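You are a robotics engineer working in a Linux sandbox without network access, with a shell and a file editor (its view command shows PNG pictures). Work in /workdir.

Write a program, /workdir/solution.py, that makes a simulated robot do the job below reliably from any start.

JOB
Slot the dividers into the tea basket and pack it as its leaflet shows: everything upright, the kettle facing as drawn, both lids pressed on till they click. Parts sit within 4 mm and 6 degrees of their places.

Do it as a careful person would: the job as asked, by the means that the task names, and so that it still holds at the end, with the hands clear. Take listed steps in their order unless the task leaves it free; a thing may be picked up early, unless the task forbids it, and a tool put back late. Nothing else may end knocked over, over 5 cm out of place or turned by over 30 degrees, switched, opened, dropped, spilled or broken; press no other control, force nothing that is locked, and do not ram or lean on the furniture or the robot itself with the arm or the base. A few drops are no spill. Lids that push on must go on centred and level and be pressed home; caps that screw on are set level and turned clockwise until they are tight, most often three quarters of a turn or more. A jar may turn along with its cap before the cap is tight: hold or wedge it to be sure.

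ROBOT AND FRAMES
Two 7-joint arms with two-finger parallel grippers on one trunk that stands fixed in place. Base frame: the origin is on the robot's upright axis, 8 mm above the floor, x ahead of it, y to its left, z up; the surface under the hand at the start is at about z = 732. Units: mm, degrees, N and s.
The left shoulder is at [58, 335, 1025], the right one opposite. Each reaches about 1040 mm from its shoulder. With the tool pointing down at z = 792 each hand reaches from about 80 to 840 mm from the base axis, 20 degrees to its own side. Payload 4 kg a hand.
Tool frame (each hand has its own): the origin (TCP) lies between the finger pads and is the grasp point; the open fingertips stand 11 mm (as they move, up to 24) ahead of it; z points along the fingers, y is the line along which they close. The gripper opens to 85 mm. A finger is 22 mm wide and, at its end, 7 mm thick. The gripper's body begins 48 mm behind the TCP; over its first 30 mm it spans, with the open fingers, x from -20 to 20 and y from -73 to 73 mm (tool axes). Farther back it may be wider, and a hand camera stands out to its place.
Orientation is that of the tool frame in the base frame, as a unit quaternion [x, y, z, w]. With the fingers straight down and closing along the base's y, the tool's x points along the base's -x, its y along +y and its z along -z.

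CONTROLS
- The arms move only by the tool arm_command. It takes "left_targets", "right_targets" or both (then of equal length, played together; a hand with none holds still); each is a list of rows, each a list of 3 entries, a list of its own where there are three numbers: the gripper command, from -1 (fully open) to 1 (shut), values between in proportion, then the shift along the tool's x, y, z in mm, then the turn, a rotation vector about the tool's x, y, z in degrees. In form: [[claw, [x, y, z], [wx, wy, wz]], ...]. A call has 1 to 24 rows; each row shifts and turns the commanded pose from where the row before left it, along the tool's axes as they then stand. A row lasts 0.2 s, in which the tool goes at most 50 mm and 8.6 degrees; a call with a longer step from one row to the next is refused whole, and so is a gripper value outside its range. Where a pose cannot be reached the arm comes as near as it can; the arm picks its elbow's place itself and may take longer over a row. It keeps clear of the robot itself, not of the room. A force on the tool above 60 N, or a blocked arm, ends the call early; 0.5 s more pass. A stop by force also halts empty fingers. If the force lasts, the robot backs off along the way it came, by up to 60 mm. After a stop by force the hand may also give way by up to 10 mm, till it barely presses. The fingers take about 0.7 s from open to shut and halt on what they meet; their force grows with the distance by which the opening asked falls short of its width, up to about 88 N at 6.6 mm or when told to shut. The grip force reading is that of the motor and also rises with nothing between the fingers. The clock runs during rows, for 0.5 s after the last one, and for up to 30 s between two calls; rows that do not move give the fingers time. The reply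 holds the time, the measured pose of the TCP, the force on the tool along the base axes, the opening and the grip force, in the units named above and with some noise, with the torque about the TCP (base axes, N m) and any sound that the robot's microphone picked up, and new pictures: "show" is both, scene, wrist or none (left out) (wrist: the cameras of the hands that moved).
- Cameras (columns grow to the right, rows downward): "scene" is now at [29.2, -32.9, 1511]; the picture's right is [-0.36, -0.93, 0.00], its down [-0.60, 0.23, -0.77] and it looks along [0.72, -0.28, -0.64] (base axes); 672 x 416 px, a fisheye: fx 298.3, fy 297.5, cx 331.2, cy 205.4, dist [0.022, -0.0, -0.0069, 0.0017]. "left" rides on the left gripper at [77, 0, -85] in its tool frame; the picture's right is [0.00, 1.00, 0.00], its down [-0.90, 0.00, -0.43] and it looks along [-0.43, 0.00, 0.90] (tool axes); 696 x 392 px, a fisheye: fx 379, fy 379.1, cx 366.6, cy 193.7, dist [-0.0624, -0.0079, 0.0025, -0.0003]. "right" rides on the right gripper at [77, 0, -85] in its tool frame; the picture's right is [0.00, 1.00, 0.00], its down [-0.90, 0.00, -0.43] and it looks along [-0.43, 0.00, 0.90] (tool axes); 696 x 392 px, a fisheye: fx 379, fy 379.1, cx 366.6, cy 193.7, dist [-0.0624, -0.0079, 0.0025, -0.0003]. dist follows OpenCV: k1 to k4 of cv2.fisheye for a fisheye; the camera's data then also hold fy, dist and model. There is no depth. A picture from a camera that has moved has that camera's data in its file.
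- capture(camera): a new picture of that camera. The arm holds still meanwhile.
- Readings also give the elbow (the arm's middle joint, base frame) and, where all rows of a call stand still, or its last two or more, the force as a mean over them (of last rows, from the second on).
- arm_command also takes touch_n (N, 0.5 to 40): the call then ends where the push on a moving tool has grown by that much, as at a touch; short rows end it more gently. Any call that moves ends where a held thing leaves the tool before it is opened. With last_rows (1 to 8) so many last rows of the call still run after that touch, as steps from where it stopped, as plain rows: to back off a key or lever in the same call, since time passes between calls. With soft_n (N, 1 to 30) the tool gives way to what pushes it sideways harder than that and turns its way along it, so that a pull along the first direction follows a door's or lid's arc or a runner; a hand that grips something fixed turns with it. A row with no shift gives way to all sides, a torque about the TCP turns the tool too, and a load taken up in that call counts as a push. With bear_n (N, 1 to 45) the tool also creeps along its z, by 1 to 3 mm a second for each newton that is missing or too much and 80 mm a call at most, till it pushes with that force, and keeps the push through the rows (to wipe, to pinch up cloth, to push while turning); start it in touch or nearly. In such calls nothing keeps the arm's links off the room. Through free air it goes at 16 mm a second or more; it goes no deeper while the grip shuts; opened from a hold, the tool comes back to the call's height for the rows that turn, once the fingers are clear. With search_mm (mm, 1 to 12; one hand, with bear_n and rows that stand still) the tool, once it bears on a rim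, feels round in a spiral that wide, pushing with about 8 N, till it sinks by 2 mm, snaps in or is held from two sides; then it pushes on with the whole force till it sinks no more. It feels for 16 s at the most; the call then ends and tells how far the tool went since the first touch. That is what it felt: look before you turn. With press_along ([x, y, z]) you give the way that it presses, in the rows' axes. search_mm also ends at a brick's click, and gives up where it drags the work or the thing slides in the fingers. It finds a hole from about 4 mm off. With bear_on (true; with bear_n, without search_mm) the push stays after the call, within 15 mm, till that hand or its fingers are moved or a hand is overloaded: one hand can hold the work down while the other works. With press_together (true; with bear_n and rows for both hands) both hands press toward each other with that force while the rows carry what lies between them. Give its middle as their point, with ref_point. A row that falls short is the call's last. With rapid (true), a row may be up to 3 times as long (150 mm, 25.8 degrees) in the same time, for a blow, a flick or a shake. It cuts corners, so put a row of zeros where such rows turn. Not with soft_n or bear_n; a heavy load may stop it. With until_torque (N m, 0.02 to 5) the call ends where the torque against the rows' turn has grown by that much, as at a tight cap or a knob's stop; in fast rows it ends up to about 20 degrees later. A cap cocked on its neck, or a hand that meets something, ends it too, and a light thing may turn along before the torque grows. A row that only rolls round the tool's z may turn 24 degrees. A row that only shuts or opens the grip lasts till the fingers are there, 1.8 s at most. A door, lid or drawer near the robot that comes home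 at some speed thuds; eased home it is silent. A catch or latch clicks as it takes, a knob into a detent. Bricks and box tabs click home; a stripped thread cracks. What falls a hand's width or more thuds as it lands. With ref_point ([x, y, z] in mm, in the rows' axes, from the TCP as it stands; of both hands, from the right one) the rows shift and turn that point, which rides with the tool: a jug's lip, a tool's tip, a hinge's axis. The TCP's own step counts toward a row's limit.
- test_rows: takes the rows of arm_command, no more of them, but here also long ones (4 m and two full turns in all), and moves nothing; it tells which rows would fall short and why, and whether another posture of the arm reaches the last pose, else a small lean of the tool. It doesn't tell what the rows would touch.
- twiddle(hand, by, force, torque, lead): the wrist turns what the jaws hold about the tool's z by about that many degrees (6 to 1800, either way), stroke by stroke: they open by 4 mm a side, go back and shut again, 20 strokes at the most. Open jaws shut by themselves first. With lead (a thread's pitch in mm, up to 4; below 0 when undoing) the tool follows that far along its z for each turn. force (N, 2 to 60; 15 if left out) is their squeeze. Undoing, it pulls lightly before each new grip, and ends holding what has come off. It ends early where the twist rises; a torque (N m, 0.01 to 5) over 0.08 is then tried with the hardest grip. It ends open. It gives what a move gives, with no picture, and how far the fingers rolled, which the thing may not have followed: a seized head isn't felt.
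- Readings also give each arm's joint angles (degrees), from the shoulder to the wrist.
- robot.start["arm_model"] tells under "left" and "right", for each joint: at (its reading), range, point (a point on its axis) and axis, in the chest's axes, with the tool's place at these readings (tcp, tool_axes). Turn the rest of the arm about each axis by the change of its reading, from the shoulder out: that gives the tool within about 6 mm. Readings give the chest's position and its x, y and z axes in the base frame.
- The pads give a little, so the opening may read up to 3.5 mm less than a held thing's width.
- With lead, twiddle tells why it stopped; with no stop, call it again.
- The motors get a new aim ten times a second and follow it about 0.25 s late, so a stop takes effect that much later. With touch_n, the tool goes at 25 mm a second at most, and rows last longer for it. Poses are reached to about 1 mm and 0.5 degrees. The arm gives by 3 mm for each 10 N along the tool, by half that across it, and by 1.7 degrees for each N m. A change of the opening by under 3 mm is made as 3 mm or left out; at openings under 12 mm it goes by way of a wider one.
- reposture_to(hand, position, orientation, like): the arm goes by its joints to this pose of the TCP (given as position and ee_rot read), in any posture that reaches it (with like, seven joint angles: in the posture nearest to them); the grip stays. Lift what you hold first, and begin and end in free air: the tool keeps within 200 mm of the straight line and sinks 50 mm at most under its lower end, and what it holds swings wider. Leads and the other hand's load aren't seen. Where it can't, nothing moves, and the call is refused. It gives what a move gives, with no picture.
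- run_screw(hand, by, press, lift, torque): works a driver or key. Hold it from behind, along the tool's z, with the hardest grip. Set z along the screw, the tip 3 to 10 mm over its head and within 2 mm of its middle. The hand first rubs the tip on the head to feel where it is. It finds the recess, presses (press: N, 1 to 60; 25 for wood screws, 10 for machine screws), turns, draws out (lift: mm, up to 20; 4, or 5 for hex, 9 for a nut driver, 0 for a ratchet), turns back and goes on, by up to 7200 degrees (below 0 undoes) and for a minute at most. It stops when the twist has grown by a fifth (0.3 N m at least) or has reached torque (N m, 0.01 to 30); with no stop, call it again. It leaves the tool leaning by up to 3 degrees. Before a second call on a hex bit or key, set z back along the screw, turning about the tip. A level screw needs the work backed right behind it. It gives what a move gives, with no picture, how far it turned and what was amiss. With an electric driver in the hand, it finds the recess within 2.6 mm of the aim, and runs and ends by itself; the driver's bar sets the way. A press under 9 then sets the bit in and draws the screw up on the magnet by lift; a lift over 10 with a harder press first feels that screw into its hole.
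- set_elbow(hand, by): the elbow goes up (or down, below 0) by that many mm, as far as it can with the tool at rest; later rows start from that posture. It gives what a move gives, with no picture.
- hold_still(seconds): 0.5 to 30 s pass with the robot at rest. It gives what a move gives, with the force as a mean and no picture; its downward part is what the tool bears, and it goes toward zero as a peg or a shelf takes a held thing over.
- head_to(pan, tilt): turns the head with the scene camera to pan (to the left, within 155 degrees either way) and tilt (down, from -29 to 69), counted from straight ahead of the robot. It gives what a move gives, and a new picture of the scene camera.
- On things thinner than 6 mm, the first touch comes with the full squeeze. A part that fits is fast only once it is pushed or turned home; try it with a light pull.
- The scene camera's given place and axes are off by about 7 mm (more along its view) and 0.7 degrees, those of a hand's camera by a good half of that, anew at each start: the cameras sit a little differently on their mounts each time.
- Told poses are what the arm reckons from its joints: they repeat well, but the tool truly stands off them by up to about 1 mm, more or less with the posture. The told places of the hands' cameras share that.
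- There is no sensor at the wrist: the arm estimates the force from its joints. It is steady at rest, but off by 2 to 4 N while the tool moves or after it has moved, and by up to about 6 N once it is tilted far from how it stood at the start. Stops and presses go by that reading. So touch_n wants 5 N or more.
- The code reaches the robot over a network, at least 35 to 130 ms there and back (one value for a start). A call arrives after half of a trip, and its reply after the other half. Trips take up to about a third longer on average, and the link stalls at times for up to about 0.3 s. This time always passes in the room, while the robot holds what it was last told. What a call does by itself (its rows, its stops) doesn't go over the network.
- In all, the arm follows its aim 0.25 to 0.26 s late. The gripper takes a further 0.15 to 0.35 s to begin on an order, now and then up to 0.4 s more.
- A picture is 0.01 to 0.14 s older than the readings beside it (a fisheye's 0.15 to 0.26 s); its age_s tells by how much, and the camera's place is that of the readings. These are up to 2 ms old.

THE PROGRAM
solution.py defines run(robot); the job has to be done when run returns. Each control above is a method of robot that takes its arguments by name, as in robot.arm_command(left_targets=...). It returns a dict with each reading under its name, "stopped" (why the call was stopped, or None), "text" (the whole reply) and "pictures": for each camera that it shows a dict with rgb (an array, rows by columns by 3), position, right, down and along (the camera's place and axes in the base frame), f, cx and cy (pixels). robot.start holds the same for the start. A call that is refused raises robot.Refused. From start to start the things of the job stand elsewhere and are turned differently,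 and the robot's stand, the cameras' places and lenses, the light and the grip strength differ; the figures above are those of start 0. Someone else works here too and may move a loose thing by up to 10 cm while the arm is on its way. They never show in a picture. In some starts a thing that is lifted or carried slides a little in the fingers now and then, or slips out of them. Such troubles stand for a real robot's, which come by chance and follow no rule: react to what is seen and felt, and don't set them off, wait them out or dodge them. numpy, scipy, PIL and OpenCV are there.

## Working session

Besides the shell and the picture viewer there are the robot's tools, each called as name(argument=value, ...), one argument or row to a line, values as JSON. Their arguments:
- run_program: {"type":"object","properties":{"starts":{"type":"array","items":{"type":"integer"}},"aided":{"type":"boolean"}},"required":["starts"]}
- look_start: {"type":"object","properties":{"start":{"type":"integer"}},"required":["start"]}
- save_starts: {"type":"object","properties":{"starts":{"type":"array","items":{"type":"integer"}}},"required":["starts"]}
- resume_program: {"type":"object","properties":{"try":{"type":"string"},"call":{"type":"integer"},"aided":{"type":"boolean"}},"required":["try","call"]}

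Start 0 reads:
time_s: 0.0
left_position: [420.0, 187.6, 1083.1]
left_ee_rot: [-0.002, 1.0, -0.001, 0.0]
left_wrist_force: [0.0, 0.0, 0.0]
left_torque: [0.0, 0.0, 0.0]
left_finger_gap: 85.1
left_finger_force: 0.1
left_joint angles: [-27.7, 24.8, -73.8, 86.5, 23.8, 86.4, 133.8]
left_elbow: [206.8, 418.1, 1409.0]
right_position: [513.0, -179.7, 1029.2]
right_ee_rot: [0.001, 1.0, 0.001, 0.001]
right_wrist_force: [0.0, 0.0, 0.0]
right_torque: [0.0, 0.0, 0.0]
right_finger_gap: 85.1
right_finger_force: 0.1
right_joint angles: [-7.3, 29.8, -42.6, 78.0, 19.9, 79.6, 144.9]
right_elbow: [262.1, -363.0, 1392.1]
chest position: [-0.1, 0.1, 1024.8]
chest axes: [[1.0, -0.0001, 0.0], [0.0001, 1.0, 0.0], [0.0, 0.0, 1.0]]
head pan, tilt: [-21.1, 39.9]
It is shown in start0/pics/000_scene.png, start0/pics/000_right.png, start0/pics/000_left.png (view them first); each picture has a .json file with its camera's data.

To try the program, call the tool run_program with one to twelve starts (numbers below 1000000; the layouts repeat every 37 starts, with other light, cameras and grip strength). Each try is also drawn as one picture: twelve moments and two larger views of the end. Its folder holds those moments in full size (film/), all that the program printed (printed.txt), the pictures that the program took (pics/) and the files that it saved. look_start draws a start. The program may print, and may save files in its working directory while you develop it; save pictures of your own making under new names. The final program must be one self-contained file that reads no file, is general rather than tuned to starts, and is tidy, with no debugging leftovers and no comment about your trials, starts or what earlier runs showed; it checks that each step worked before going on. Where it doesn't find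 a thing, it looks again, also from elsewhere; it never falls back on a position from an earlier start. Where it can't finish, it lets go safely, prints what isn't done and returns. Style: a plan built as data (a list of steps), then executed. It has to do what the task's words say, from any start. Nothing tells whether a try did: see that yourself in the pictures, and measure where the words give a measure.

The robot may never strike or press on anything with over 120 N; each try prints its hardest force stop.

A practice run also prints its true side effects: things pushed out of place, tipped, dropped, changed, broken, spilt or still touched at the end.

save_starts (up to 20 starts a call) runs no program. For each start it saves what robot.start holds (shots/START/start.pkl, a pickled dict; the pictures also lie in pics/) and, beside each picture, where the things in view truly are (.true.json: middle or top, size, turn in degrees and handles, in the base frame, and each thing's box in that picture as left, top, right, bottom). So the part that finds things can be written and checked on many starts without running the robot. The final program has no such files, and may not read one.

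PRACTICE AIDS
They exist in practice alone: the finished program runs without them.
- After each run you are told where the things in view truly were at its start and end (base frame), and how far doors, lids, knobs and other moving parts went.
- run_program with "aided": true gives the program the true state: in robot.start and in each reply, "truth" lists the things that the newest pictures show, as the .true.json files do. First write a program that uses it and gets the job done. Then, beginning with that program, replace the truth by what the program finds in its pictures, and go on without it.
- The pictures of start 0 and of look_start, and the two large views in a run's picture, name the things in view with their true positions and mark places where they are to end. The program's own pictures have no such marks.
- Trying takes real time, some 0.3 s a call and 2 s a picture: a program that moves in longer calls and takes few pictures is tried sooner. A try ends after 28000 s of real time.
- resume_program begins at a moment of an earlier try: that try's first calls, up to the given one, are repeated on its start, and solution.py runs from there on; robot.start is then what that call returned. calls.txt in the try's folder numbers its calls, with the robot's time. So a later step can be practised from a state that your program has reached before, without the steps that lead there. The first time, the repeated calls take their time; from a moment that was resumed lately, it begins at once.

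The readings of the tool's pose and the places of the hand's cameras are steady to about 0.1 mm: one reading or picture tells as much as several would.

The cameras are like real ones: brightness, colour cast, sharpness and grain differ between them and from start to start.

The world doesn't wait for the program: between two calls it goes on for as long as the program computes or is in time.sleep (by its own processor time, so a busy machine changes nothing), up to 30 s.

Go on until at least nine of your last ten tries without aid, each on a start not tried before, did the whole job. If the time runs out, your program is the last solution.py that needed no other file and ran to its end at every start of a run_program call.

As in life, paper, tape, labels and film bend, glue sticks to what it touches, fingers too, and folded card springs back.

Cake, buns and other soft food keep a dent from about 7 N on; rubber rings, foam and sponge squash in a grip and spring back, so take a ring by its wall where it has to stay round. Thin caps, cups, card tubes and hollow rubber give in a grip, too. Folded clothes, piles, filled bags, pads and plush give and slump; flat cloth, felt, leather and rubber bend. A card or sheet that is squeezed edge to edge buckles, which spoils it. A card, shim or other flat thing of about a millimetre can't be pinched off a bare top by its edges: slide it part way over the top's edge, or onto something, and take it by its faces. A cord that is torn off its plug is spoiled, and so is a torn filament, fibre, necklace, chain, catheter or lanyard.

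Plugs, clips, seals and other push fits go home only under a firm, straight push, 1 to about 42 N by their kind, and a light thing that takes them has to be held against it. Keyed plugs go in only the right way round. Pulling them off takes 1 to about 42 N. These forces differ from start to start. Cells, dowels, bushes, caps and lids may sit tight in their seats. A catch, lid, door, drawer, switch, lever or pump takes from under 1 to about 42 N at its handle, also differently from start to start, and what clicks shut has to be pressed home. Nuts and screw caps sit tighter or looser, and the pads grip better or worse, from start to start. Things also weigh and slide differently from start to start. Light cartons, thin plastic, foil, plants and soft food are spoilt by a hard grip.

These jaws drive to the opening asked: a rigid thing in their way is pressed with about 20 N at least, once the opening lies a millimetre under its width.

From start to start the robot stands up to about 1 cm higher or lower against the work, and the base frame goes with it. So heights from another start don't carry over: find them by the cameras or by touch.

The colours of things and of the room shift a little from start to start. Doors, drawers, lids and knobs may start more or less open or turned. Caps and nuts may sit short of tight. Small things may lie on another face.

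```bash
cd /workdir; ls -laR . | head -50; cat start0/pics/*.json; nproc; free -g; python3 -c "import cv2, numpy, scipy; print(cv2.__version__, numpy.__version__, scipy.__version__)"
```

```text
.:
total 16
drwxr-xr-x  4 agent agent 4096 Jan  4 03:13 .
drwxr-xr-x 22 root  root  4096 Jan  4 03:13 ..
drwxr-xr-x  2 agent agent 4096 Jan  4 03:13 pics
drwxr-xr-x  3 agent agent 4096 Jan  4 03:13 start0

./pics:
total 8
drwxr-xr-x 2 agent agent 4096 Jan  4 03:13 .
drwxr-xr-x 4 agent agent 4096 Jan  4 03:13 ..

./start0:
total 12
drwxr-xr-x 3 agent agent 4096 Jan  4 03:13 .
drwxr-xr-x 4 agent agent 4096 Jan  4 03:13 ..
drwxr-xr-x 2 agent agent 4096 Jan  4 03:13 pics

./start0/pics:
total 1036
drwxr-xr-x 2 agent agent   4096 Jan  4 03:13 .
drwxr-xr-x 3 agent agent   4096 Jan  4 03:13 ..
-rw-r--r-- 1 agent agent    270 Jan  1  1970 000_left.json
-rw-r--r-- 1 agent agent 330118 Jan  1  1970 000_left.png
-rw-r--r-- 1 agent agent    271 Jan  1  1970 000_right.json
-rw-r--r-- 1 agent agent 371342 Jan  1  1970 000_right.png
-rw-r--r-- 1 agent agent    268 Jan  1  1970 000_scene.json
-rw-r--r-- 1 agent agent 332279 Jan  1  1970 000_scene.png
{"position": [342.9, 186.4, 1167.7], "right": [-0.0006, 1.0, -0.0008], "down": [0.903, 0.0009, 0.4296], "along": [0.4296, -0.0005, -0.903], "f": 379.0, "cx": 366.6, "cy": 193.7, "fy": 379.1, "dist": [-0.0624, -0.0079, 0.0025, -0.0003], "model": "fisheye", "age_s": 0.19}{"position": [434.7, -180.9, 1113.5], "right": [0.003, 1.0, 0.0024], "down": [0.9026, -0.0037, 0.4306], "along": [0.4306, 0.0008, -0.9026], "f": 379.0, "cx": 366.6, "cy": 193.7, "fy": 379.1, "dist": [-0.0624, -0.0079, 0.0025, -0.0003], "model": "fisheye", "age_s": 0.206}{"position": [29.2, -32.9, 1511.0], "right": [-0.3603, -0.9328, 0.0], "down": [-0.5985, 0.2312, -0.767], "along": [0.7155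, -0.2763, -0.6416], "f": 298.3, "cx": 331.2, "cy": 205.4, "fy": 297.5, "dist": [0.022, -0.0, -0.0069, 0.0017], "model": "fisheye", "age_s": 0.222}2
               total        used        free      shared  buff/cache   available
Mem:               3           0           3           0           0           3
Swap:              0           0           0
4.12.0 2.3.5 1.16.1
```

View /workdir/start0/pics/000_scene.png

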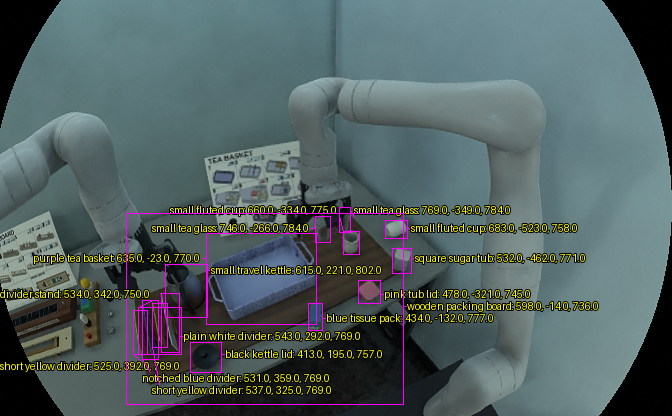

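View /workdir/start0/pics/000_right.png

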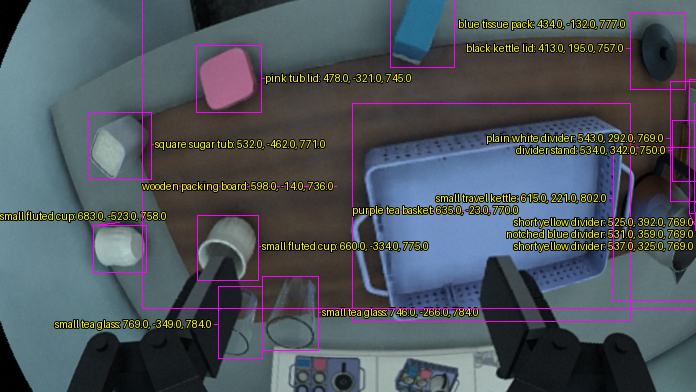

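View /workdir/start0/pics/000_left.png

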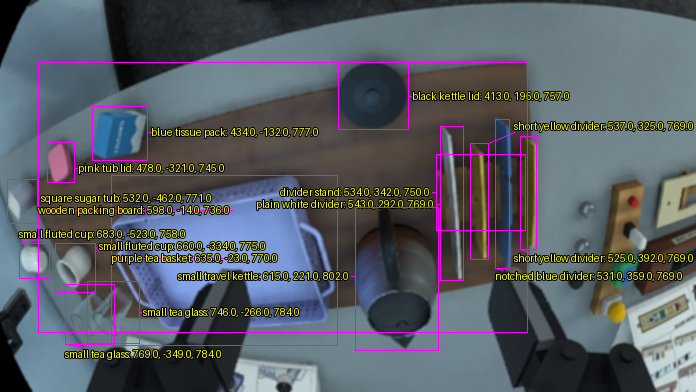

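save_starts(
  starts=[0,1,2,3,4,5,6,7,8,9,10,11,12,13,14,15,16,17,18,19],
)

```text
shots/0: start.pkl, pics/000_scene.true.json, pics/000_right.true.json, pics/000_left.true.json
shots/1: start.pkl, pics/000_scene.true.json, pics/000_right.true.json, pics/000_left.true.json
shots/2: start.pkl, pics/000_scene.true.json, pics/000_right.true.json, pics/000_left.true.json
shots/3: start.pkl, pics/000_scene.true.json, pics/000_right.true.json, pics/000_left.true.json
shots/4: start.pkl, pics/000_scene.true.json, pics/000_right.true.json, pics/000_left.true.json
shots/5: start.pkl, pics/000_scene.true.json, pics/000_right.true.json, pics/000_left.true.json
shots/6: start.pkl, pics/000_scene.true.json, pics/000_right.true.json, pics/000_left.true.json
shots/7: start.pkl, pics/000_scene.true.json, pics/000_right.true.json, pics/000_left.true.json
shots/8: start.pkl, pics/000_scene.true.json, pics/000_right.true.json, pics/000_left.true.json
shots/9: start.pkl, pics/000_scene.true.json, pics/000_right.true.json, pics/000_left.true.json
shots/10: start.pkl, pics/000_scene.true.json, pics/000_right.true.json, pics/000_left.true.json
shots/11: start.pkl, pics/000_scene.true.json, pics/000_right.true.json, pics/000_left.true.json
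shots/12: start.pkl, pics/000_scene.true.json, pics/000_right.true.json, pics/000_left.true.json
shots/13: start.pkl, pics/000_scene.true.json, pics/000_right.true.json, pics/000_left.true.json
shots/14: start.pkl, pics/000_scene.true.json, pics/000_right.true.json, pics/000_left.true.json
shots/15: start.pkl, pics/000_scene.true.json, pics/000_right.true.json, pics/000_left.true.json
shots/16: start.pkl, pics/000_scene.true.json, pics/000_right.true.json, pics/000_left.true.json
shots/17: start.pkl, pics/000_scene.true.json, pics/000_right.true.json, pics/000_left.true.json
start 18: the simulator could not run this start; take another
shots/19: start.pkl, pics/000_scene.true.json, pics/000_right.true.json, pics/000_left.true.json
```

look_start(
  start=1,
)

```text
time_s: 0.0
left_position: [403.9, 218.9, 1091.3]
left_ee_rot: [0.0, 1.0, 0.0, 0.002]
left_wrist_force: [0.0, 0.0, 0.0]
left_torque: [0.0, 0.0, 0.0]
left_finger_gap: 85.2
left_finger_force: 0.1
left_joint angles: [-39.0, 24.7, -83.7, 89.4, 24.7, 87.8, 135.0]
left_elbow: [185.0, 446.2, 1410.0]
right_position: [497.5, -218.9, 1059.1]
right_ee_rot: [0.001, 1.0, 0.0, 0.001]
right_wrist_force: [0.0, 0.0, 0.0]
right_torque: [0.0, 0.0, 0.0]
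right_finger_gap: 85.2
right_finger_force: 0.0
right_joint angles: [-21.9, 31.1, -61.8, 78.7, 27.2, 85.8, 141.8]
right_elbow: [254.0, -417.0, 1388.1]
chest position: [0.2, -0.1, 1024.6]
chest axes: [[1.0, 0.0001, 0.0], [-0.0001, 1.0, 0.0], [0.0, 0.0, 1.0]]
head pan, tilt: [13.7, 56.0]
pictures: runs/002_start1/pics/000_scene.png, runs/002_start1/pics/000_right.png, runs/002_start1/pics/000_left.png
```

```bash
cd /workdir; ls shots/0 shots/0/pics; cat shots/0/pics/000_scene.true.json; echo; python3 -c "
import pickle
d=pickle.load(open('shots/0/start.pkl','rb'))
for k,v in d.items():
    if k=='pictures':
        for c,p in v.items(): print(c,{a:(b if a!='rgb' else b.shape) for a,b in p.items()})
    else: print(k,repr(v))
"
```

```text
shots/0:
pics
start.pkl

shots/0/pics:
000_left.json
000_left.png
000_left.true.json
000_right.json
000_right.png
000_right.true.json
000_scene.json
000_scene.png
000_scene.true.json
{"time_s": 0.0, "things": [{"name": "purple tea basket", "centre": [635.0, -23.0, 770.0], "size": [336.0, 200.0, 56.0], "yaw": -80.0, "tilt": 0, "foot_top_z": [741.0, 798.0], "box": [206, 233, 316, 324]}, {"name": "short yellow divider", "centre": [525.0, 392.0, 769.0], "size": [141.0, 3.0, 44.0], "yaw": 10.0, "tilt": 0, "foot_top_z": [747.0, 791.0], "box": [133, 310, 147, 354]}, {"name": "notched blue divider", "centre": [531.0, 359.0, 769.0], "size": [193.0, 3.0, 44.0], "yaw": 10.0, "tilt": 0, "foot_top_z": [747.0, 791.0], "box": [142, 300, 158, 359]}, {"name": "short yellow divider", "centre": [537.0, 325.0, 769.0], "size": [141.0, 3.0, 44.0], "yaw": 10.0, "tilt": 0, "foot_top_z": [747.0, 791.0], "box": [152, 303, 167, 347]}, {"name": "plain white divider", "centre": [543.0, 292.0, 769.0], "size": [193.0, 3.0, 44.0], "yaw": 10.0, "tilt": 0, "foot_top_z":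 [747.0, 791.0], "box": [161, 293, 179, 352]}, {"name": "small travel kettle", "centre": [615.0, 221.0, 802.0], "size": [102.0, 160.0, 121.0], "yaw": -80.0, "tilt": 0, "foot_top_z": [741.0, 863.0], "handles": [[546.0, 208.0, 811.0]], "box": [165, 264, 207, 317]}, {"name": "small tea glass", "centre": [746.0, -266.0, 784.0], "size": [56.0, 56.0, 84.0], "yaw": 166.0, "tilt": 0, "foot_top_z": [741.0, 826.0], "box": [315, 216, 330, 242]}, {"name": "small fluted cup", "centre": [683.0, -523.0, 758.0], "size": [56.0, 56.0, 66.0], "yaw": 6.0, "tilt": 89, "foot_top_z": [717.0, 798.0], "box": [385, 220, 407, 238]}, {"name": "small tea glass", "centre": [769.0, -349.0, 784.0], "size": [56.0, 56.0, 84.0], "yaw": 100.0, "tilt": 0, "foot_top_z": [741.0, 826.0], "box": [339, 207, 350, 232]}, {"name": "small fluted cup", "centre": [660.0, -334.0, 775.0], "size": [56.0, 56.0, 66.0], "yaw": -99.0, "tilt": 0, "foot_top_z": [741.0, 808.0], "box": [343, 231, 359, 254]}, {"name": "square sugar tub", "centre": [532.0, -462.0, 771.0], "size": [49.0, 49.0, 60.0], "yaw": -42.0, "tilt": 0, "foot_top_z": [741.0, 802.0], "box": [392, 248, 411, 273]}, {"name": "blue tissue pack", "centre": [434.0, -132.0, 777.0], "size": [52.0, 28.0, 80.0], "yaw": -21.0, "tilt": 14, "foot_top_z": [731.0, 823.0], "box": [308, 303, 322, 330]}, {"name": "black kettle lid", "centre": [413.0, 195.0, 757.0], "size": [77.0, 77.0, 32.0], "yaw": 100.0, "tilt": 0, "foot_top_z": [741.0, 773.0], "box": [190, 342, 221, 372]}, {"name": "pink tub lid", "centre": [478.0, -321.0, 745.0], "size": [56.0, 56.0, 13.0], "yaw": -162.0, "tilt": 14, "foot_top_z": [731.0, 759.0], "box": [358, 280, 380, 303]}, {"name": "wooden packing board", "centre": [598.0, -14.0, 736.0], "size": [860.0, 320.0, 10.0], "yaw": -80.0, "tilt": 0, "foot_top_z":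 [731.0, 741.0], "box": [126, 213, 403, 404]}, {"name": "divider stand", "centre": [534.0, 342.0, 750.0], "size": [126.0, 80.0, 18.0], "yaw": -80.0, "tilt": 0, "foot_top_z": [741.0, 759.0], "box": [138, 307, 181, 354]}]}
stopped None
text 'time_s: 0.0\nleft_position: [420.0, 187.6, 1083.1]\nleft_ee_rot: [-0.002, 1.0, -0.001, 0.0]\nleft_wrist_force: [0.0, 0.0, 0.0]\nleft_torque: [0.0, 0.0, 0.0]\nleft_finger_gap: 85.1\nleft_finger_force: 0.1\nleft_joint angles: [-27.7, 24.8, -73.8, 86.5, 23.8, 86.4, 133.8]\nleft_elbow: [206.8, 418.1, 1409.0]\nright_position: [513.0, -179.7, 1029.2]\nright_ee_rot: [0.001, 1.0, 0.001, 0.001]\nright_wrist_force: [0.0, 0.0, 0.0]\nright_torque: [0.0, 0.0, 0.0]\nright_finger_gap: 85.1\nright_finger_force: 0.1\nright_joint angles: [-7.3, 29.8, -42.6, 78.0, 19.9, 79.6, 144.9]\nright_elbow: [262.1, -363.0, 1392.1]\nchest position: [-0.1, 0.1, 1024.8]\nchest axes: [[1.0, -0.0001, 0.0], [0.0001, 1.0, 0.0], [0.0, 0.0, 1.0]]\nhead pan, tilt: [-21.1, 39.9]'
time_s 0.0
left_position [420.0, 187.6, 1083.1]
left_ee_rot [-0.002, 1.0, -0.001, 0.0]
left_wrist_force [0.0, 0.0, 0.0]
left_torque [0.0, 0.0, 0.0]
left_finger_gap 85.1
left_finger_force 0.1
left_joint angles [-27.7, 24.8, -73.8, 86.5, 23.8, 86.4, 133.8]
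left_elbow [206.8, 418.1, 1409.0]
right_position [513.0, -179.7, 1029.2]
right_ee_rot [0.001, 1.0, 0.001, 0.001]
right_wrist_force [0.0, 0.0, 0.0]
right_torque [0.0, 0.0, 0.0]
right_finger_gap 85.1
right_finger_force 0.1
right_joint angles [-7.3, 29.8, -42.6, 78.0, 19.9, 79.6, 144.9]
right_elbow [262.1, -363.0, 1392.1]
chest position [-0.1, 0.1, 1024.8]
chest axes [[1.0, -0.0001, 0.0], [0.0001, 1.0, 0.0], [0.0, 0.0, 1.0]]
head pan, tilt [-21.1, 39.9]
scene {'position': array([  29.2,  -32.9, 1511. ]), 'right': array([-0.3603, -0.9328,  0.    ]), 'down': array([-0.5985,  0.2312, -0.767 ]), 'along': array([ 0.7155, -0.2763, -0.6416]), 'f': 298.3, 'cx': 331.2, 'cy': 205.4, 'fy': 297.5, 'dist': array([ 0.022 , -0.    , -0.0069,  0.0017]), 'model': 'fisheye', 'age_s': 0.222, 'rgb': (416, 672, 3)}
right {'position': array([ 434.7, -180.9, 1113.5]), 'right': array([0.003 , 1.    , 0.0024]), 'down': array([ 0.9026, -0.0037,  0.4306]), 'along': array([ 4.306e-01,  8.000e-04, -9.026e-01]), 'f': 379.0, 'cx': 366.6, 'cy': 193.7, 'fy': 379.1, 'dist': array([-0.0624, -0.0079,  0.0025, -0.0003]), 'model': 'fisheye', 'age_s': 0.206, 'rgb': (392, 696, 3)}
left {'position': array([ 342.9,  186.4, 1167.7]), 'right': array([-6.e-04,  1.e+00, -8.e-04]), 'down': array([9.030e-01, 9.000e-04, 4.296e-01]), 'along': array([ 4.296e-01, -5.000e-04, -9.030e-01]), 'f': 379.0, 'cx': 366.6, 'cy': 193.7, 'fy': 379.1, 'dist': array([-0.0624, -0.0079,  0.0025, -0.0003]), 'model': 'fisheye', 'age_s': 0.19, 'rgb': (392, 696, 3)}
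arm_model {'left': {'at': [-27.74, 24.79, -73.81, 86.48, 23.75, 86.44, 133.77], 'range': [[-175.0, 175.0], [-126.0, 126.0], [-175.0, 175.0], [2.0, 145.0], [-175.0, 175.0], [-117.0, 117.0], [-175.0, 175.0]], 'point': [[60.0, 330.0, -128.4], [57.5, 334.8, 0.0], [132.6, 381.5, 191.0], [206.6, 418.4, 384.5], [346.9, 264.4, 374.4], [420.1, 188.1, 367.9], [420.0, 187.8, 200.5]], 'axis': [[0.0, 0.0, -1.0], [-0.4655, 0.8851, 0.0], [0.3711, 0.1952, 0.9078], [0.6418, 0.6526, -0.4027], [0.6926, -0.7188, -0.061], [0.7201, 0.6939, -0.0008], [0.0002, -0.0013, -1.0]], 'slides': [False, False, False, False, False, False, False], 'tcp': [420.0, 187.6, 58.4], 'tool_axes': [[-1.0, -0.0029, -0.0002], [-0.0029, 1.0, -0.0013], [0.0002, -0.0013, -1.0]]}, 'right': {'at': [-7.31, 29.75, -42.61, 78.05, 19.91, 79.64, 144.95], 'range': [[-175.0, 175.0], [-126.0, 126.0], [-175.0, 175.0], [2.0, 145.0], [-175.0, 175.0], [-117.0, 117.0], [-175.0, 175.0]], 'point': [[60.0, -330.0, -128.4], [59.3, -335.3, 0.0], [162.1, -354.9, 182.6], [262.5, -363.1, 367.4], [427.4, -240.4, 332.6], [512.7, -180.4, 313.8], [512.9, -180.0, 146.3]], 'axis': [[0.0, 0.0, 1.0], [0.1273, 0.9919, 0.0], [-0.4922, 0.0632, -0.8682], [-0.4893, 0.8048, 0.336], [-0.8062, -0.5643, 0.1775], [-0.5733, 0.8193, 0.0008], [-0.0014, -0.002, 1.0]], 'slides': [False, False, False, False, False, False, False], 'tcp': [513.1, -179.7, 4.3], 'tool_axes': [[-1.0, 0.0012, -0.0014], [0.0012, 1.0, 0.002], [0.0014, 0.002, -1.0]]}}
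```

View /workdir/runs/002_start1/pics/000_scene.png

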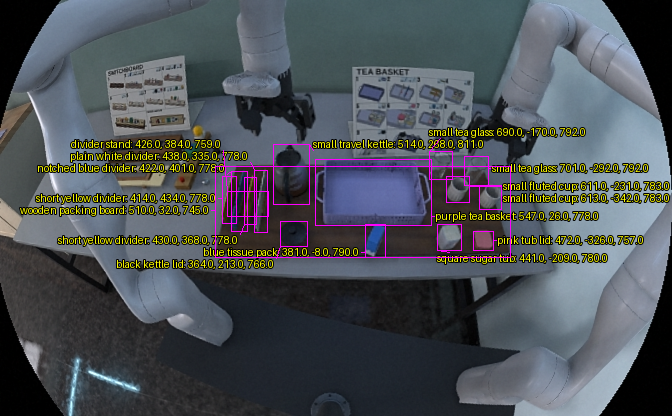

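save_starts(
  starts=[20,21,22,23,24,25,26,27,28,29,30,31,32,33,34,35,36,55],
)

```text
shots/20: start.pkl, pics/000_scene.true.json, pics/000_right.true.json, pics/000_left.true.json
shots/21: start.pkl, pics/000_scene.true.json, pics/000_right.true.json, pics/000_left.true.json
shots/22: start.pkl, pics/000_scene.true.json, pics/000_right.true.json, pics/000_left.true.json
shots/23: start.pkl, pics/000_scene.true.json, pics/000_right.true.json, pics/000_left.true.json
shots/24: start.pkl, pics/000_scene.true.json, pics/000_right.true.json, pics/000_left.true.json
shots/25: start.pkl, pics/000_scene.true.json, pics/000_right.true.json, pics/000_left.true.json
shots/26: start.pkl, pics/000_scene.true.json, pics/000_right.true.json, pics/000_left.true.json
shots/27: start.pkl, pics/000_scene.true.json, pics/000_right.true.json, pics/000_left.true.json
shots/28: start.pkl, pics/000_scene.true.json, pics/000_right.true.json, pics/000_left.true.json
shots/29: start.pkl, pics/000_scene.true.json, pics/000_right.true.json, pics/000_left.true.json
shots/30: start.pkl, pics/000_scene.true.json, pics/000_right.true.json, pics/000_left.true.json
shots/31: start.pkl, pics/000_scene.true.json, pics/000_right.true.json, pics/000_left.true.json
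shots/32: start.pkl, pics/000_scene.true.json, pics/000_right.true.json, pics/000_left.true.json
shots/33: start.pkl, pics/000_scene.true.json, pics/000_right.true.json, pics/000_left.true.json
shots/34: start.pkl, pics/000_scene.true.json, pics/000_right.true.json, pics/000_left.true.json
shots/35: start.pkl, pics/000_scene.true.json, pics/000_right.true.json, pics/000_left.true.json
shots/36: start.pkl, pics/000_scene.true.json, pics/000_right.true.json, pics/000_left.true.json
shots/55: start.pkl, pics/000_scene.true.json, pics/000_right.true.json, pics/000_left.true.json
```

```bash
cd /workdir; mkdir -p dev; cat > dev/summ.py <<'E'
import json,glob,os,pickle
import numpy as np
for s in sorted(int(x) for x in os.listdir('shots')):
    if not os.path.exists(f'shots/{s}/start.pkl'): continue
    T={}
    for c in ['scene','left','right']:
        for t in json.load(open(f'shots/{s}/pics/000_{c}.true.json'))['things']:
            T[(t['name'],tuple(t['centre']))]=t
    T=list(T.values())
    bo=[t for t in T if 'board' in t['name']][0]
    a=np.radians(bo['yaw']); R=np.array([[np.cos(a),np.sin(a)],[-np.sin(a),np.cos(a)]])
    print('==',s,'board',bo['centre'],bo['yaw'],bo['size'])
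    for t in sorted(T,key=lambda t:t['name'].split()[-1]):
        if t is bo: continue
        p=R@(np.array(t['centre'][:2])-bo['centre'][:2])
        print('   %-24s'%t['name'],t['centre'],'rel',p.round(0),t['size'],'yaw',(t['yaw']-bo['yaw']+180)%360-180,'tilt',t['tilt'],np.array(t['foot_top_z'])-bo['foot_top_z'][1])
E
python3 dev/summ.py > dev/summ.txt; head -130 dev/summ.txt; grep == dev/summ.txt
```

```text
== 0 board [598.0, -14.0, 736.0] -80.0 [860.0, 320.0, 10.0]
   purple tea basket        [635.0, -23.0, 770.0] rel [15. 35.] [336.0, 200.0, 56.0] yaw 0.0 tilt 0 [ 0. 57.]
   small fluted cup         [683.0, -523.0, 758.0] rel [516.  -5.] [56.0, 56.0, 66.0] yaw 86.0 tilt 89 [-24.  57.]
   small fluted cup         [660.0, -334.0, 775.0] rel [326.   5.] [56.0, 56.0, 66.0] yaw -19.0 tilt 0 [ 0. 67.]
   short yellow divider     [525.0, 392.0, 769.0] rel [-413.   -1.] [141.0, 3.0, 44.0] yaw 90.0 tilt 0 [ 6. 50.]
   notched blue divider     [531.0, 359.0, 769.0] rel [-379.   -1.] [193.0, 3.0, 44.0] yaw 90.0 tilt 0 [ 6. 50.]
   short yellow divider     [537.0, 325.0, 769.0] rel [-344.   -1.] [141.0, 3.0, 44.0] yaw 90.0 tilt 0 [ 6. 50.]
   plain white divider      [543.0, 292.0, 769.0] rel [-311.   -1.] [193.0, 3.0, 44.0] yaw 90.0 tilt 0 [ 6. 50.]
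   small tea glass          [746.0, -266.0, 784.0] rel [274. 102.] [56.0, 56.0, 84.0] yaw -114.0 tilt 0 [ 0. 85.]
   small tea glass          [769.0, -349.0, 784.0] rel [360. 110.] [56.0, 56.0, 84.0] yaw -180.0 tilt 0 [ 0. 85.]
   small travel kettle      [615.0, 221.0, 802.0] rel [-228.   58.] [102.0, 160.0, 121.0] yaw 0.0 tilt 0 [  0. 122.]
   black kettle lid         [413.0, 195.0, 757.0] rel [-238. -146.] [77.0, 77.0, 32.0] yaw -180.0 tilt 0 [ 0. 32.]
   pink tub lid             [478.0, -321.0, 745.0] rel [ 281. -171.] [56.0, 56.0, 13.0] yaw -82.0 tilt 14 [-10.  18.]
   blue tissue pack         [434.0, -132.0, 777.0] rel [  88. -182.] [52.0, 28.0, 80.0] yaw 59.0 tilt 14 [-10.  82.]
   divider stand            [534.0, 342.0, 750.0] rel [-362.   -1.] [126.0, 80.0, 18.0] yaw 0.0 tilt 0 [ 0. 18.]
   square sugar tub         [532.0, -462.0, 771.0] rel [ 430. -143.] [49.0, 49.0, 60.0] yaw 38.0 tilt 0 [ 0. 61.]
== 1 board [510.0, 32.0, 745.0] -77.0 [860.0, 320.0, 10.0]
   purple tea basket        [547.0, 26.0, 778.0] rel [14. 35.] [336.0, 200.0, 56.0] yaw 0.0 tilt 0 [ 0. 57.]
   small fluted cup         [611.0, -231.0, 783.0] rel [279.  39.] [56.0, 56.0, 66.0] yaw 89.0 tilt 0 [ 0. 66.]
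   small fluted cup         [613.0, -342.0, 783.0] rel [388.  16.] [56.0, 56.0, 66.0] yaw 121.0 tilt 0 [ 0. 66.]
   short yellow divider     [414.0, 434.0, 778.0] rel [-413.   -3.] [141.0, 3.0, 44.0] yaw 90.0 tilt 0 [ 6. 50.]
   notched blue divider     [422.0, 401.0, 778.0] rel [-379.   -3.] [193.0, 3.0, 44.0] yaw 90.0 tilt 0 [ 6. 50.]
   short yellow divider     [430.0, 368.0, 778.0] rel [-345.   -2.] [141.0, 3.0, 44.0] yaw 90.0 tilt 0 [ 6. 50.]
   plain white divider      [438.0, 335.0, 778.0] rel [-311.   -2.] [193.0, 3.0, 44.0] yaw 90.0 tilt 0 [ 6. 50.]
   small tea glass          [690.0, -170.0, 792.0] rel [237. 130.] [56.0, 56.0, 84.0] yaw 82.0 tilt 0 [ 0. 85.]
   small tea glass          [701.0, -292.0, 792.0] rel [359. 113.] [56.0, 56.0, 84.0] yaw -180.0 tilt 0 [ 0. 85.]
   small travel kettle      [514.0, 268.0, 811.0] rel [-229.   57.] [102.0, 160.0, 121.0] yaw 0.0 tilt 0 [  0. 121.]
   black kettle lid         [364.0, 213.0, 766.0] rel [-209. -102.] [77.0, 77.0, 32.0] yaw -180.0 tilt 0 [ 0. 32.]
   pink tub lid             [472.0, -326.0, 757.0] rel [ 340. -118.] [56.0, 56.0, 13.0] yaw 90.0 tilt 0 [ 0. 13.]
   blue tissue pack         [381.0, -8.0, 790.0] rel [  10. -135.] [52.0, 28.0, 80.0] yaw 65.0 tilt 0 [ 0. 80.]
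   divider stand            [426.0, 384.0, 759.0] rel [-362.   -3.] [126.0, 80.0, 18.0] yaw 0.0 tilt 0 [ 0. 18.]
   square sugar tub         [441.0, -209.0, 780.0] rel [ 219. -121.] [49.0, 49.0, 60.0] yaw 10.0 tilt 0 [ 0. 60.]
== 2 board [473.0, -6.0, 748.0] -81.0 [860.0, 320.0, 10.0]
   purple tea basket        [510.0, -15.0, 781.0] rel [15. 35.] [336.0, 200.0, 56.0] yaw 0.0 tilt 0 [ 0. 56.]
   small fluted cup         [513.0, -238.0, 786.0] rel [235.   3.] [56.0, 56.0, 66.0] yaw 144.0 tilt 0 [ 0. 66.]
   small fluted cup         [557.0, -327.0, 786.0] rel [330.  33.] [56.0, 56.0, 66.0] yaw 11.0 tilt 0 [ 0. 66.]
   short yellow divider     [409.0, 402.0, 781.0] rel [-413.    1.] [141.0, 3.0, 44.0] yaw 90.0 tilt 0 [ 6. 50.]
   notched blue divider     [414.0, 369.0, 781.0] rel [-380.    0.] [193.0, 3.0, 44.0] yaw 90.0 tilt 0 [ 6. 50.]
   short yellow divider     [419.0, 335.0, 781.0] rel [-345.    0.] [141.0, 3.0, 44.0] yaw 90.0 tilt 0 [ 6. 50.]
   plain white divider      [424.0, 302.0, 781.0] rel [-312.   -0.] [193.0, 3.0, 44.0] yaw 90.0 tilt 0 [ 6. 50.]
   small tea glass          [638.0, -215.0, 795.0] rel [232. 130.] [56.0, 56.0, 84.0] yaw 171.0 tilt 0 [ 0. 84.]
   small tea glass          [638.0, -344.0, 795.0] rel [360. 110.] [56.0, 56.0, 84.0] yaw -180.0 tilt 0 [ 0. 84.]
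   small travel kettle      [496.0, 229.0, 814.0] rel [-229.   59.] [102.0, 160.0, 121.0] yaw 0.0 tilt 0 [  0. 121.]
   tea basket leaflet       [807.0, -106.0, 876.0] rel [151. 314.] [420.0, 193.0, 265.0] yaw -3.0 tilt 0 [-10. 255.]
   black kettle lid         [327.0, -22.0, 769.0] rel [  -7. -147.] [77.0, 77.0, 32.0] yaw 15.0 tilt 0 [ 0. 32.]
   pink tub lid             [621.0, -443.0, 755.0] rel [455.  78.] [56.0, 56.0, 13.0] yaw -121.0 tilt 10 [-11.  15.]
   blue tissue pack         [303.0, 128.0, 793.0] rel [-159. -147.] [52.0, 28.0, 80.0] yaw 48.0 tilt 0 [ 0. 80.]
   square sugar tub         [374.0, -286.0, 783.0] rel [ 261. -142.] [49.0, 49.0, 60.0] yaw -30.0 tilt 0 [ 0. 60.]
== 3 board [541.0, 16.0, 748.0] -101.0 [860.0, 320.0, 10.0]
   purple tea basket        [597.0, -20.0, 781.0] rel [25. 62.] [336.0, 200.0, 56.0] yaw 2.0 tilt 0 [ 0. 56.]
   small fluted cup         [516.0, -293.0, 786.0] rel [308.  34.] [56.0, 56.0, 66.0] yaw -13.0 tilt 0 [ 0. 66.]
   small fluted cup         [460.0, -404.0, 786.0] rel [428.   1.] [56.0, 56.0, 66.0] yaw -11.0 tilt 0 [ 0. 66.]
   short yellow divider     [622.0, 421.0, 781.0] rel [-413.    2.] [141.0, 3.0, 44.0] yaw 90.0 tilt 0 [ 6. 50.]
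   notched blue divider     [616.0, 388.0, 781.0] rel [-379.    3.] [193.0, 3.0, 44.0] yaw 90.0 tilt 0 [ 6. 50.]
   short yellow divider     [609.0, 354.0, 781.0] rel [-345.    2.] [141.0, 3.0, 44.0] yaw 90.0 tilt 0 [ 6. 50.]
   plain white divider      [602.0, 321.0, 781.0] rel [-311.    2.] [193.0, 3.0, 44.0] yaw 90.0 tilt 0 [ 6. 50.]
   small tea glass          [609.0, -266.0, 795.0] rel [264. 121.] [56.0, 56.0, 84.0] yaw 57.0 tilt 0 [ 0. 84.]
   small tea glass          [662.0, -371.0, 780.0] rel [357. 193.] [56.0, 56.0, 84.0] yaw -133.0 tilt 62 [-26.  80.]
   small travel kettle      [644.0, 228.0, 814.0] rel [-228.   61.] [102.0, 160.0, 121.0] yaw 0.0 tilt 0 [  0. 121.]
   tea basket leaflet       [843.0, -229.0, 876.0] rel [183. 343.] [420.0, 193.0, 265.0] yaw -7.0 tilt 0 [-10. 255.]
   black kettle lid         [404.0, 45.0, 769.0] rel [  -2. -140.] [77.0, 77.0, 32.0] yaw 120.0 tilt 0 [ 0. 32.]
   pink tub lid             [309.0, -335.0, 758.0] rel [ 389. -161.] [56.0, 56.0, 13.0] yaw -49.0 tilt 15 [-12.  21.]
   blue tissue pack         [305.0, -82.0, 757.0] rel [ 141. -213.] [52.0, 28.0, 80.0] yaw 2.0 tilt 90 [-10.  18.]
   square sugar tub         [363.0, -255.0, 783.0] rel [ 300. -123.] [49.0, 49.0, 60.0] yaw 151.0 tilt 0 [ 0. 60.]
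== 4 board [549.0, 12.0, 750.0] -74.0 [860.0, 320.0, 10.0]
   purple tea basket        [587.0, 8.0, 784.0] rel [14. 35.] [336.0, 200.0, 56.0] yaw 0.0 tilt 0 [ 0. 57.]
   small fluted cup         [655.0, -245.0, 788.0] rel [276.  31.] [56.0, 56.0, 66.0] yaw -139.0 tilt 0 [ 0. 66.]
   small fluted cup         [661.0, -330.0, 788.0] rel [360.  13.] [56.0, 56.0, 66.0] yaw -180.0 tilt 0 [ 0. 66.]
   short yellow divider     [432.0, 408.0, 783.0] rel [-413.   -3.] [141.0, 3.0, 44.0] yaw 90.0 tilt 0 [ 6. 50.]
   notched blue divider     [442.0, 376.0, 783.0] rel [-379.   -3.] [193.0, 3.0, 44.0] yaw 90.0 tilt 0 [ 6. 50.]
   short yellow divider     [452.0, 343.0, 783.0] rel [-345.   -2.] [141.0, 3.0, 44.0] yaw 90.0 tilt 0 [ 6. 50.]
   plain white divider      [461.0, 311.0, 783.0] rel [-312.   -2.] [193.0, 3.0, 44.0] yaw 90.0 tilt 0 [ 6. 50.]
   small tea glass          [727.0, -201.0, 798.0] rel [254. 112.] [56.0, 56.0, 84.0] yaw -180.0 tilt 0 [ 0. 85.]
   small tea glass          [744.0, -326.0, 798.0] rel [379.  94.] [56.0, 56.0, 84.0] yaw 148.0 tilt 0 [ 0. 85.]
   small travel kettle      [541.0, 248.0, 816.0] rel [-229.   57.] [102.0, 160.0, 121.0] yaw 0.0 tilt 0 [  0. 121.]
   black kettle lid         [392.0, 112.0, 771.0] rel [-139. -123.] [77.0, 77.0, 32.0] yaw -93.0 tilt 0 [ 0. 32.]
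   pink tub lid             [578.0, -370.0, 762.0] rel [375. -77.] [56.0, 56.0, 13.0] yaw 164.0 tilt 0 [ 0. 13.]
   blue tissue pack         [471.0, -116.0, 795.0] rel [ 102. -110.] [52.0, 28.0, 80.0] yaw 104.0 tilt 0 [ 0. 80.]
   divider stand            [447.0, 360.0, 764.0] rel [-363.   -2.] [126.0, 80.0, 18.0] yaw 0.0 tilt 0 [ 0. 18.]
   square sugar tub         [546.0, -270.0, 785.0] rel [270. -81.] [49.0, 49.0, 60.0] yaw -87.0 tilt 0 [ 0. 60.]
== 5 board [595.0, 23.0, 736.0] -76.0 [860.0, 320.0, 10.0]
   purple tea basket        [632.0, 17.0, 769.0] rel [15. 34.] [336.0, 200.0, 56.0] yaw 0.0 tilt 0 [ 0. 56.]
   small fluted cup         [804.0, -278.0, 774.0] rel [343. 130.] [56.0, 56.0, 66.0] yaw -5.0 tilt 0 [ 0. 66.]
   small fluted cup         [701.0, -381.0, 774.0] rel [418.   5.] [56.0, 56.0, 66.0] yaw -85.0 tilt 0 [ 0. 66.]
   short yellow divider     [495.0, 424.0, 769.0] rel [-413.   -0.] [141.0, 3.0, 44.0] yaw 90.0 tilt 0 [ 6. 50.]
   notched blue divider     [504.0, 391.0, 769.0] rel [-379.    1.] [193.0, 3.0, 44.0] yaw 90.0 tilt 0 [ 6. 50.]
   short yellow divider     [512.0, 358.0, 769.0] rel [-345.    1.] [141.0, 3.0, 44.0] yaw 90.0 tilt 0 [ 6. 50.]
   plain white divider      [520.0, 325.0, 769.0] rel [-311.    0.] [193.0, 3.0, 44.0] yaw 90.0 tilt 0 [ 6. 50.]
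   small tea glass          [781.0, -193.0, 783.0] rel [255. 128.] [56.0, 56.0, 84.0] yaw -97.0 tilt 0 [ 0. 84.]
   small tea glass          [843.0, -443.0, 755.0] rel [512. 128.] [56.0, 56.0, 84.0] yaw 79.0 tilt 85 [-29.  57.]
   small travel kettle      [597.0, 259.0, 801.0] rel [-229.   59.] [102.0, 160.0, 121.0] yaw 0.0 tilt 0 [  0. 121.]
   black kettle lid         [382.0, 191.0, 756.0] rel [-215. -166.] [77.0, 77.0, 32.0] yaw 10.0 tilt 19 [-15.  44.]
   pink tub lid             [610.0, -379.0, 747.0] rel [394. -83.] [56.0, 56.0, 13.0] yaw 118.0 tilt 0 [ 0. 13.]
   blue tissue pack         [464.0, 57.0, 781.0] rel [ -65. -119.] [52.0, 28.0, 80.0] yaw 5.0 tilt 0 [ 0. 80.]
   divider stand            [508.0, 374.0, 750.0] rel [-362.    0.] [126.0, 80.0, 18.0] yaw 0.0 tilt 0 [ 0. 18.]
   square sugar tub         [448.0, -275.0, 754.0] rel [ 254. -215.] [49.0, 49.0, 60.0] yaw 76.0 tilt 88 [-12.  39.]
== 6 board [488.0, 2.0, 749.0] -99.0 [860.0, 320.0, 10.0]
   purple tea basket        [520.0, -18.0, 783.0] rel [15. 35.] [336.0, 200.0, 56.0] yaw 0.0 tilt 0 [ 0. 57.]
   small fluted cup         [460.0, -252.0, 787.0] rel [255.  12.] [56.0, 56.0, 66.0] yaw -180.0 tilt 0 [ 0. 66.]
   small fluted cup         [444.0, -356.0, 787.0] rel [360.  13.] [56.0, 56.0, 66.0] yaw -180.0 tilt 0 [ 0. 66.]
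   short yellow divider     [549.0, 410.0, 782.0] rel [-413.   -4.] [141.0, 3.0, 44.0] yaw 90.0 tilt 0 [ 6. 50.]
   notched blue divider     [544.0, 376.0, 782.0] rel [-378.   -3.] [193.0, 3.0, 44.0] yaw 90.0 tilt 0 [ 6. 50.]
   short yellow divider     [539.0, 343.0, 782.0] rel [-345.   -3.] [141.0, 3.0, 44.0] yaw 90.0 tilt 0 [ 6. 50.]
   plain white divider      [534.0, 309.0, 782.0] rel [-310.   -3.] [193.0, 3.0, 44.0] yaw 90.0 tilt 0 [ 6. 50.]
   small tea glass          [558.0, -267.0, 797.0] rel [255. 111.] [56.0, 56.0, 84.0] yaw -180.0 tilt 0 [ 0. 85.]
   small tea glass          [521.0, -351.0, 797.0] rel [343.  88.] [56.0, 56.0, 84.0] yaw 12.0 tilt 0 [ 0. 85.]
   small travel kettle      [580.0, 218.0, 815.0] rel [-228.   57.] [102.0, 160.0, 121.0] yaw 0.0 tilt 0 [  0. 121.]
   black kettle lid         [392.0, 231.0, 770.0] rel [-211. -131.] [77.0, 77.0, 32.0] yaw 100.0 tilt 0 [ 0. 32.]
   pink tub lid             [368.0, -425.0, 759.0] rel [441. -52.] [56.0, 56.0, 13.0] yaw -83.0 tilt 15 [-10.  19.]
   blue tissue pack         [361.0, 78.0, 794.0] rel [ -55. -137.] [52.0, 28.0, 80.0] yaw -130.0 tilt 0 [ 0. 80.]
   divider stand            [541.0, 360.0, 763.0] rel [-362.   -4.] [126.0, 80.0, 18.0] yaw 0.0 tilt 0 [ 0. 18.]
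   square sugar tub         [239.0, -267.0, 768.0] rel [ 305. -204.] [49.0, 49.0, 60.0] yaw 24.0 tilt 88 [-12.  39.]
== 7 board [515.0, 28.0, 745.0] -90.0 [860.0, 320.0, 10.0]
   purple tea basket        [550.0, 13.0, 779.0] rel [15. 35.] [336.0, 200.0, 56.0] yaw 0.0 tilt 0 [ 0. 57.]
   small fluted cup         [525.0, -227.0, 783.0] rel [255.  10.] [56.0, 56.0, 66.0] yaw -180.0 tilt 0 [ 0. 66.]
   small fluted cup         [568.0, -399.0, 783.0] rel [427.  53.] [56.0, 56.0, 66.0] yaw -88.0 tilt 0 [ 0. 66.]
   short yellow divider     [515.0, 441.0, 778.0] rel [-413.    0.] [141.0, 3.0, 44.0] yaw 90.0 tilt 0 [ 6. 50.]
   notched blue divider     [515.0, 407.0, 778.0] rel [-379.    0.] [193.0, 3.0, 44.0] yaw 90.0 tilt 0 [ 6. 50.]
   short yellow divider     [515.0, 373.0, 778.0] rel [-345.    0.] [141.0, 3.0, 44.0] yaw 90.0 tilt 0 [ 6. 50.]
   plain white divider      [515.0, 339.0, 778.0] rel [-311.    0.] [193.0, 3.0, 44.0] yaw 90.0 tilt 0 [ 6. 50.]
   small tea glass          [625.0, -227.0, 793.0] rel [255. 110.] [56.0, 56.0, 84.0] yaw -180.0 tilt 0 [ 0. 85.]
   small tea glass          [621.0, -306.0, 793.0] rel [334. 106.] [56.0, 56.0, 84.0] yaw -65.0 tilt 0 [ 0. 85.]
   small travel kettle      [574.0, 256.0, 811.0] rel [-228.   59.] [102.0, 160.0, 121.0] yaw 0.0 tilt 0 [  0. 121.]
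   black kettle lid         [365.0, 247.0, 766.0] rel [-219. -150.] [77.0, 77.0, 32.0] yaw 28.0 tilt 0 [ 0. 32.]
   pink tub lid             [392.0, -391.0, 757.0] rel [ 419. -123.] [56.0, 56.0, 13.0] yaw 45.0 tilt 0 [ 0. 13.]
   blue tissue pack         [389.0, -153.0, 790.0] rel [ 181. -126.] [52.0, 28.0, 80.0] yaw -42.0 tilt 0 [ 0. 80.]
   divider stand            [515.0, 390.0, 759.0] rel [-362.    0.] [126.0, 80.0, 18.0] yaw 0.0 tilt 0 [ 0. 18.]
   square sugar tub         [449.0, -237.0, 780.0] rel [265. -66.] [49.0, 49.0, 60.0] yaw -166.0 tilt 0 [ 0. 60.]
== 8 board [506.0, 60.0, 746.0] -85.0 [860.0, 320.0, 10.0]
   purple tea basket        [542.0, 48.0, 779.0] rel [15. 35.] [336.0, 200.0, 56.0] yaw 0.0 tilt 0 [ 0. 56.]
== 0 board [598.0, -14.0, 736.0] -80.0 [860.0, 320.0, 10.0]
== 1 board [510.0, 32.0, 745.0] -77.0 [860.0, 320.0, 10.0]
== 2 board [473.0, -6.0, 748.0] -81.0 [860.0, 320.0, 10.0]
== 3 board [541.0, 16.0, 748.0] -101.0 [860.0, 320.0, 10.0]
== 4 board [549.0, 12.0, 750.0] -74.0 [860.0, 320.0, 10.0]
== 5 board [595.0, 23.0, 736.0] -76.0 [860.0, 320.0, 10.0]
== 6 board [488.0, 2.0, 749.0] -99.0 [860.0, 320.0, 10.0]
== 7 board [515.0, 28.0, 745.0] -90.0 [860.0, 320.0, 10.0]
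== 8 board [506.0, 60.0, 746.0] -85.0 [860.0, 320.0, 10.0]
== 9 board [538.0, -6.0, 753.0] -81.0 [860.0, 320.0, 10.0]
== 10 board [613.0, -4.0, 749.0] -83.0 [860.0, 320.0, 10.0]
== 11 board [478.0, -144.0, 742.0] -99.0 [860.0, 320.0, 10.0]
== 12 board [477.0, 24.0, 754.0] -85.0 [860.0, 320.0, 10.0]
== 13 board [483.0, -31.0, 743.0] -99.0 [860.0, 320.0, 10.0]
== 14 board [587.0, 66.0, 736.0] -89.0 [860.0, 320.0, 10.0]
== 15 board [498.0, -163.0, 747.0] -97.0 [860.0, 320.0, 10.0]
== 16 board [662.0, 6.0, 749.0] -82.0 [860.0, 320.0, 10.0]
== 17 board [511.0, 82.0, 751.0] -80.0 [860.0, 320.0, 10.0]
== 19 board [582.0, -42.0, 747.0] -100.0 [860.0, 320.0, 10.0]
== 20 board [463.0, 28.0, 753.0] -93.0 [860.0, 320.0, 10.0]Traceback (most recent call last):
  File "/workdir/dev/summ.py", line 10, in <module>
    bo=[t for t in T if 'board' in t['name']][0]
       ~~~~~~~~~~~~~~~~~~~~~~~~~~~~~~~~~~~~~~^^^
IndexError: list index out of range
```

```bash
cd /workdir; cat > dev/summ.py <<'E'
import json,glob,os,pickle
import numpy as np
for s in sorted(int(x) for x in os.listdir('shots')):
    if not os.path.exists(f'shots/{s}/start.pkl'): continue
    T={}
    for c in ['scene','left','right']:
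        for t in json.load(open(f'shots/{s}/pics/000_{c}.true.json'))['things']:
            T[(t['name'],tuple(t['centre']))]=t
    T=list(T.values())
    bo=[t for t in T if 'board' in t['name'] and 'pack' in t['name']]
    if not bo: 
        print('==',s,'no board', [t['name'] for t in T]); continue
    bo=bo[0]
    a=np.radians(bo['yaw']); R=np.array([[np.cos(a),np.sin(a)],[-np.sin(a),np.cos(a)]])
    out='%2d b%s %d n=%d'%(s,[int(v) for v in bo['centre']],bo['yaw'],len(T))
    for t in sorted(T,key=lambda t:t['name'].split()[-1]):
        if t is bo: continue
        p=R@(np.array(t['centre'][:2])-bo['centre'][:2])
        nm=t['name'].split()
        dy=(t['yaw']-bo['yaw']+180)%360-180
        if t['tilt']>0 : out+=' | %s %s T%d'%(' '.join(nm[-2:]),p.round(0).astype(int),t['tilt'])
        elif 'basket' in t['name'] and 'leaf' not in t['name'] and (abs(p-[15,35]).max()>2 or dy): out+=' | BASKET %s y%d'%(p.round(0),dy)
        elif t['name'].endswith('kettle') and (abs(p-[-228,58]).max()>4 or dy): out+=' | KETTLE %s y%d'%(p.round(0),dy)
        elif 'stand' in t['name'] and (abs(p-[-362,0]).max()>5 or dy): out+=' | STAND %s y%d'%(p.round(0),dy)
    print(out)
E
python3 dev/summ.py
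```

```text
 0 b[598, -14, 736] -80 n=16 | fluted cup [516  -5] T89 | tub lid [ 281 -171] T14 | tissue pack [  88 -182] T14
 1 b[510, 32, 745] -77 n=16
 2 b[473, -6, 748] -81 n=16 | tub lid [455  78] T10
 3 b[541, 16, 748] -101 n=16 | BASKET [25. 62.] y2 | tea glass [357 193] T62 | tub lid [ 389 -161] T15 | tissue pack [ 141 -213] T90
 4 b[549, 12, 750] -74 n=16
 5 b[595, 23, 736] -76 n=16 | tea glass [512 128] T85 | kettle lid [-215 -166] T19 | sugar tub [ 254 -215] T88
 6 b[488, 2, 749] -99 n=16 | tub lid [441 -52] T15 | sugar tub [ 305 -204] T88
 7 b[515, 28, 745] -90 n=16
 8 b[506, 60, 746] -85 n=16 | tea glass [514  26] T85 | tea glass [504  82] T85
 9 b[538, -6, 753] -81 n=16 | sugar tub [ 133 -186] T13
10 b[613, -4, 749] -83 n=16 | tea glass [519  56] T85 | tissue pack [ 359 -219] T90
11 b[478, -144, 742] -99 n=16 | fluted cup [507  32] T89 | tub lid [ 344 -169] T12
12 b[477, 24, 754] -85 n=16 | tub lid [ 119 -167] T13 | sugar tub [ 326 -186] T15
13 b[483, -31, 743] -99 n=16 | KETTLE [-223.  145.] y-2
14 b[587, 66, 736] -89 n=16 | fluted cup [509  97] T89 | kettle lid [-317 -164] T19 | tub lid [ 338 -176] T11 | tissue pack [ -54 -217] T90
15 b[498, -163, 747] -97 n=16 | tea glass [521 127] T85 | tissue pack [ 127 -211] T90
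16 b[662, 6, 749] -82 n=16 | tub lid [ 453 -107] T11
17 b[511, 82, 751] -80 n=16 | fluted cup [514  22] T89 | tub lid [ 388 -166] T13
19 b[582, -42, 747] -100 n=16 | tub lid [441 -10] T12
20 b[463, 28, 753] -93 n=16 | tub lid [ 413 -156] T13
== 21 no board ['purple tea basket', 'short yellow divider', 'notched blue divider', 'short yellow divider', 'plain white divider', 'small travel kettle', 'small tea glass', 'small fluted cup', 'small tea glass', 'small fluted cup', 'square sugar tub', 'blue tissue pack', 'black kettle lid', 'pink tub lid', 'divider stand', 'tea basket leaflet']
22 b[621, -17, 745] -102 n=16 | BASKET [31. 39.] y-6 | kettle lid [-233 -167] T19
23 b[531, 28, 753] -100 n=16 | tea glass [514 165] T85 | sugar tub [ 378 -222] T88
24 b[650, -11, 754] -86 n=16 | sugar tub [452  47] T16
25 b[574, 2, 753] -84 n=16 | kettle lid [  72 -162] T21 | tub lid [453  14] T11
26 b[492, -2, 745] -95 n=16 | sugar tub [461 -19] T15
27 b[583, 16, 738] -76 n=16 | BASKET [24. 72.] y-178 | tissue pack [-125 -214] T90
28 b[536, -27, 741] -104 n=16 | fluted cup [511  40] T89 | kettle lid [-250 -168] T19
29 b[501, -25, 739] -90 n=16 | kettle lid [-223 -165] T21 | tub lid [ 357 -163] T17
30 b[468, 4, 746] -84 n=16 | tea glass [501  80] T85 | sugar tub [ 202 -208] T88
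31 b[613, 27, 749] -77 n=16 | BASKET [ 7. 59.] y0 | fluted cup [515   4] T89 | tea glass [506 118] T85 | tub lid [ 435 -149] T12 | sugar tub [ 247 -180] T16
32 b[535, -23, 737] -102 n=16 | fluted cup [514   3] T89 | tub lid [ 193 -174] T12
33 b[628, 61, 740] -94 n=16 | fluted cup [511  65] T89 | kettle lid [-153 -165] T19 | tissue pack [ -63 -209] T90
34 b[617, 38, 742] -78 n=16 | KETTLE [-231.   64.] y-180
35 b[551, -27, 754] -98 n=16
36 b[687, 11, 739] -92 n=16 | tub lid [ 405 -154] T3
55 b[517, -31, 751] -101 n=16 | tissue pack [ -30 -192] T11
```

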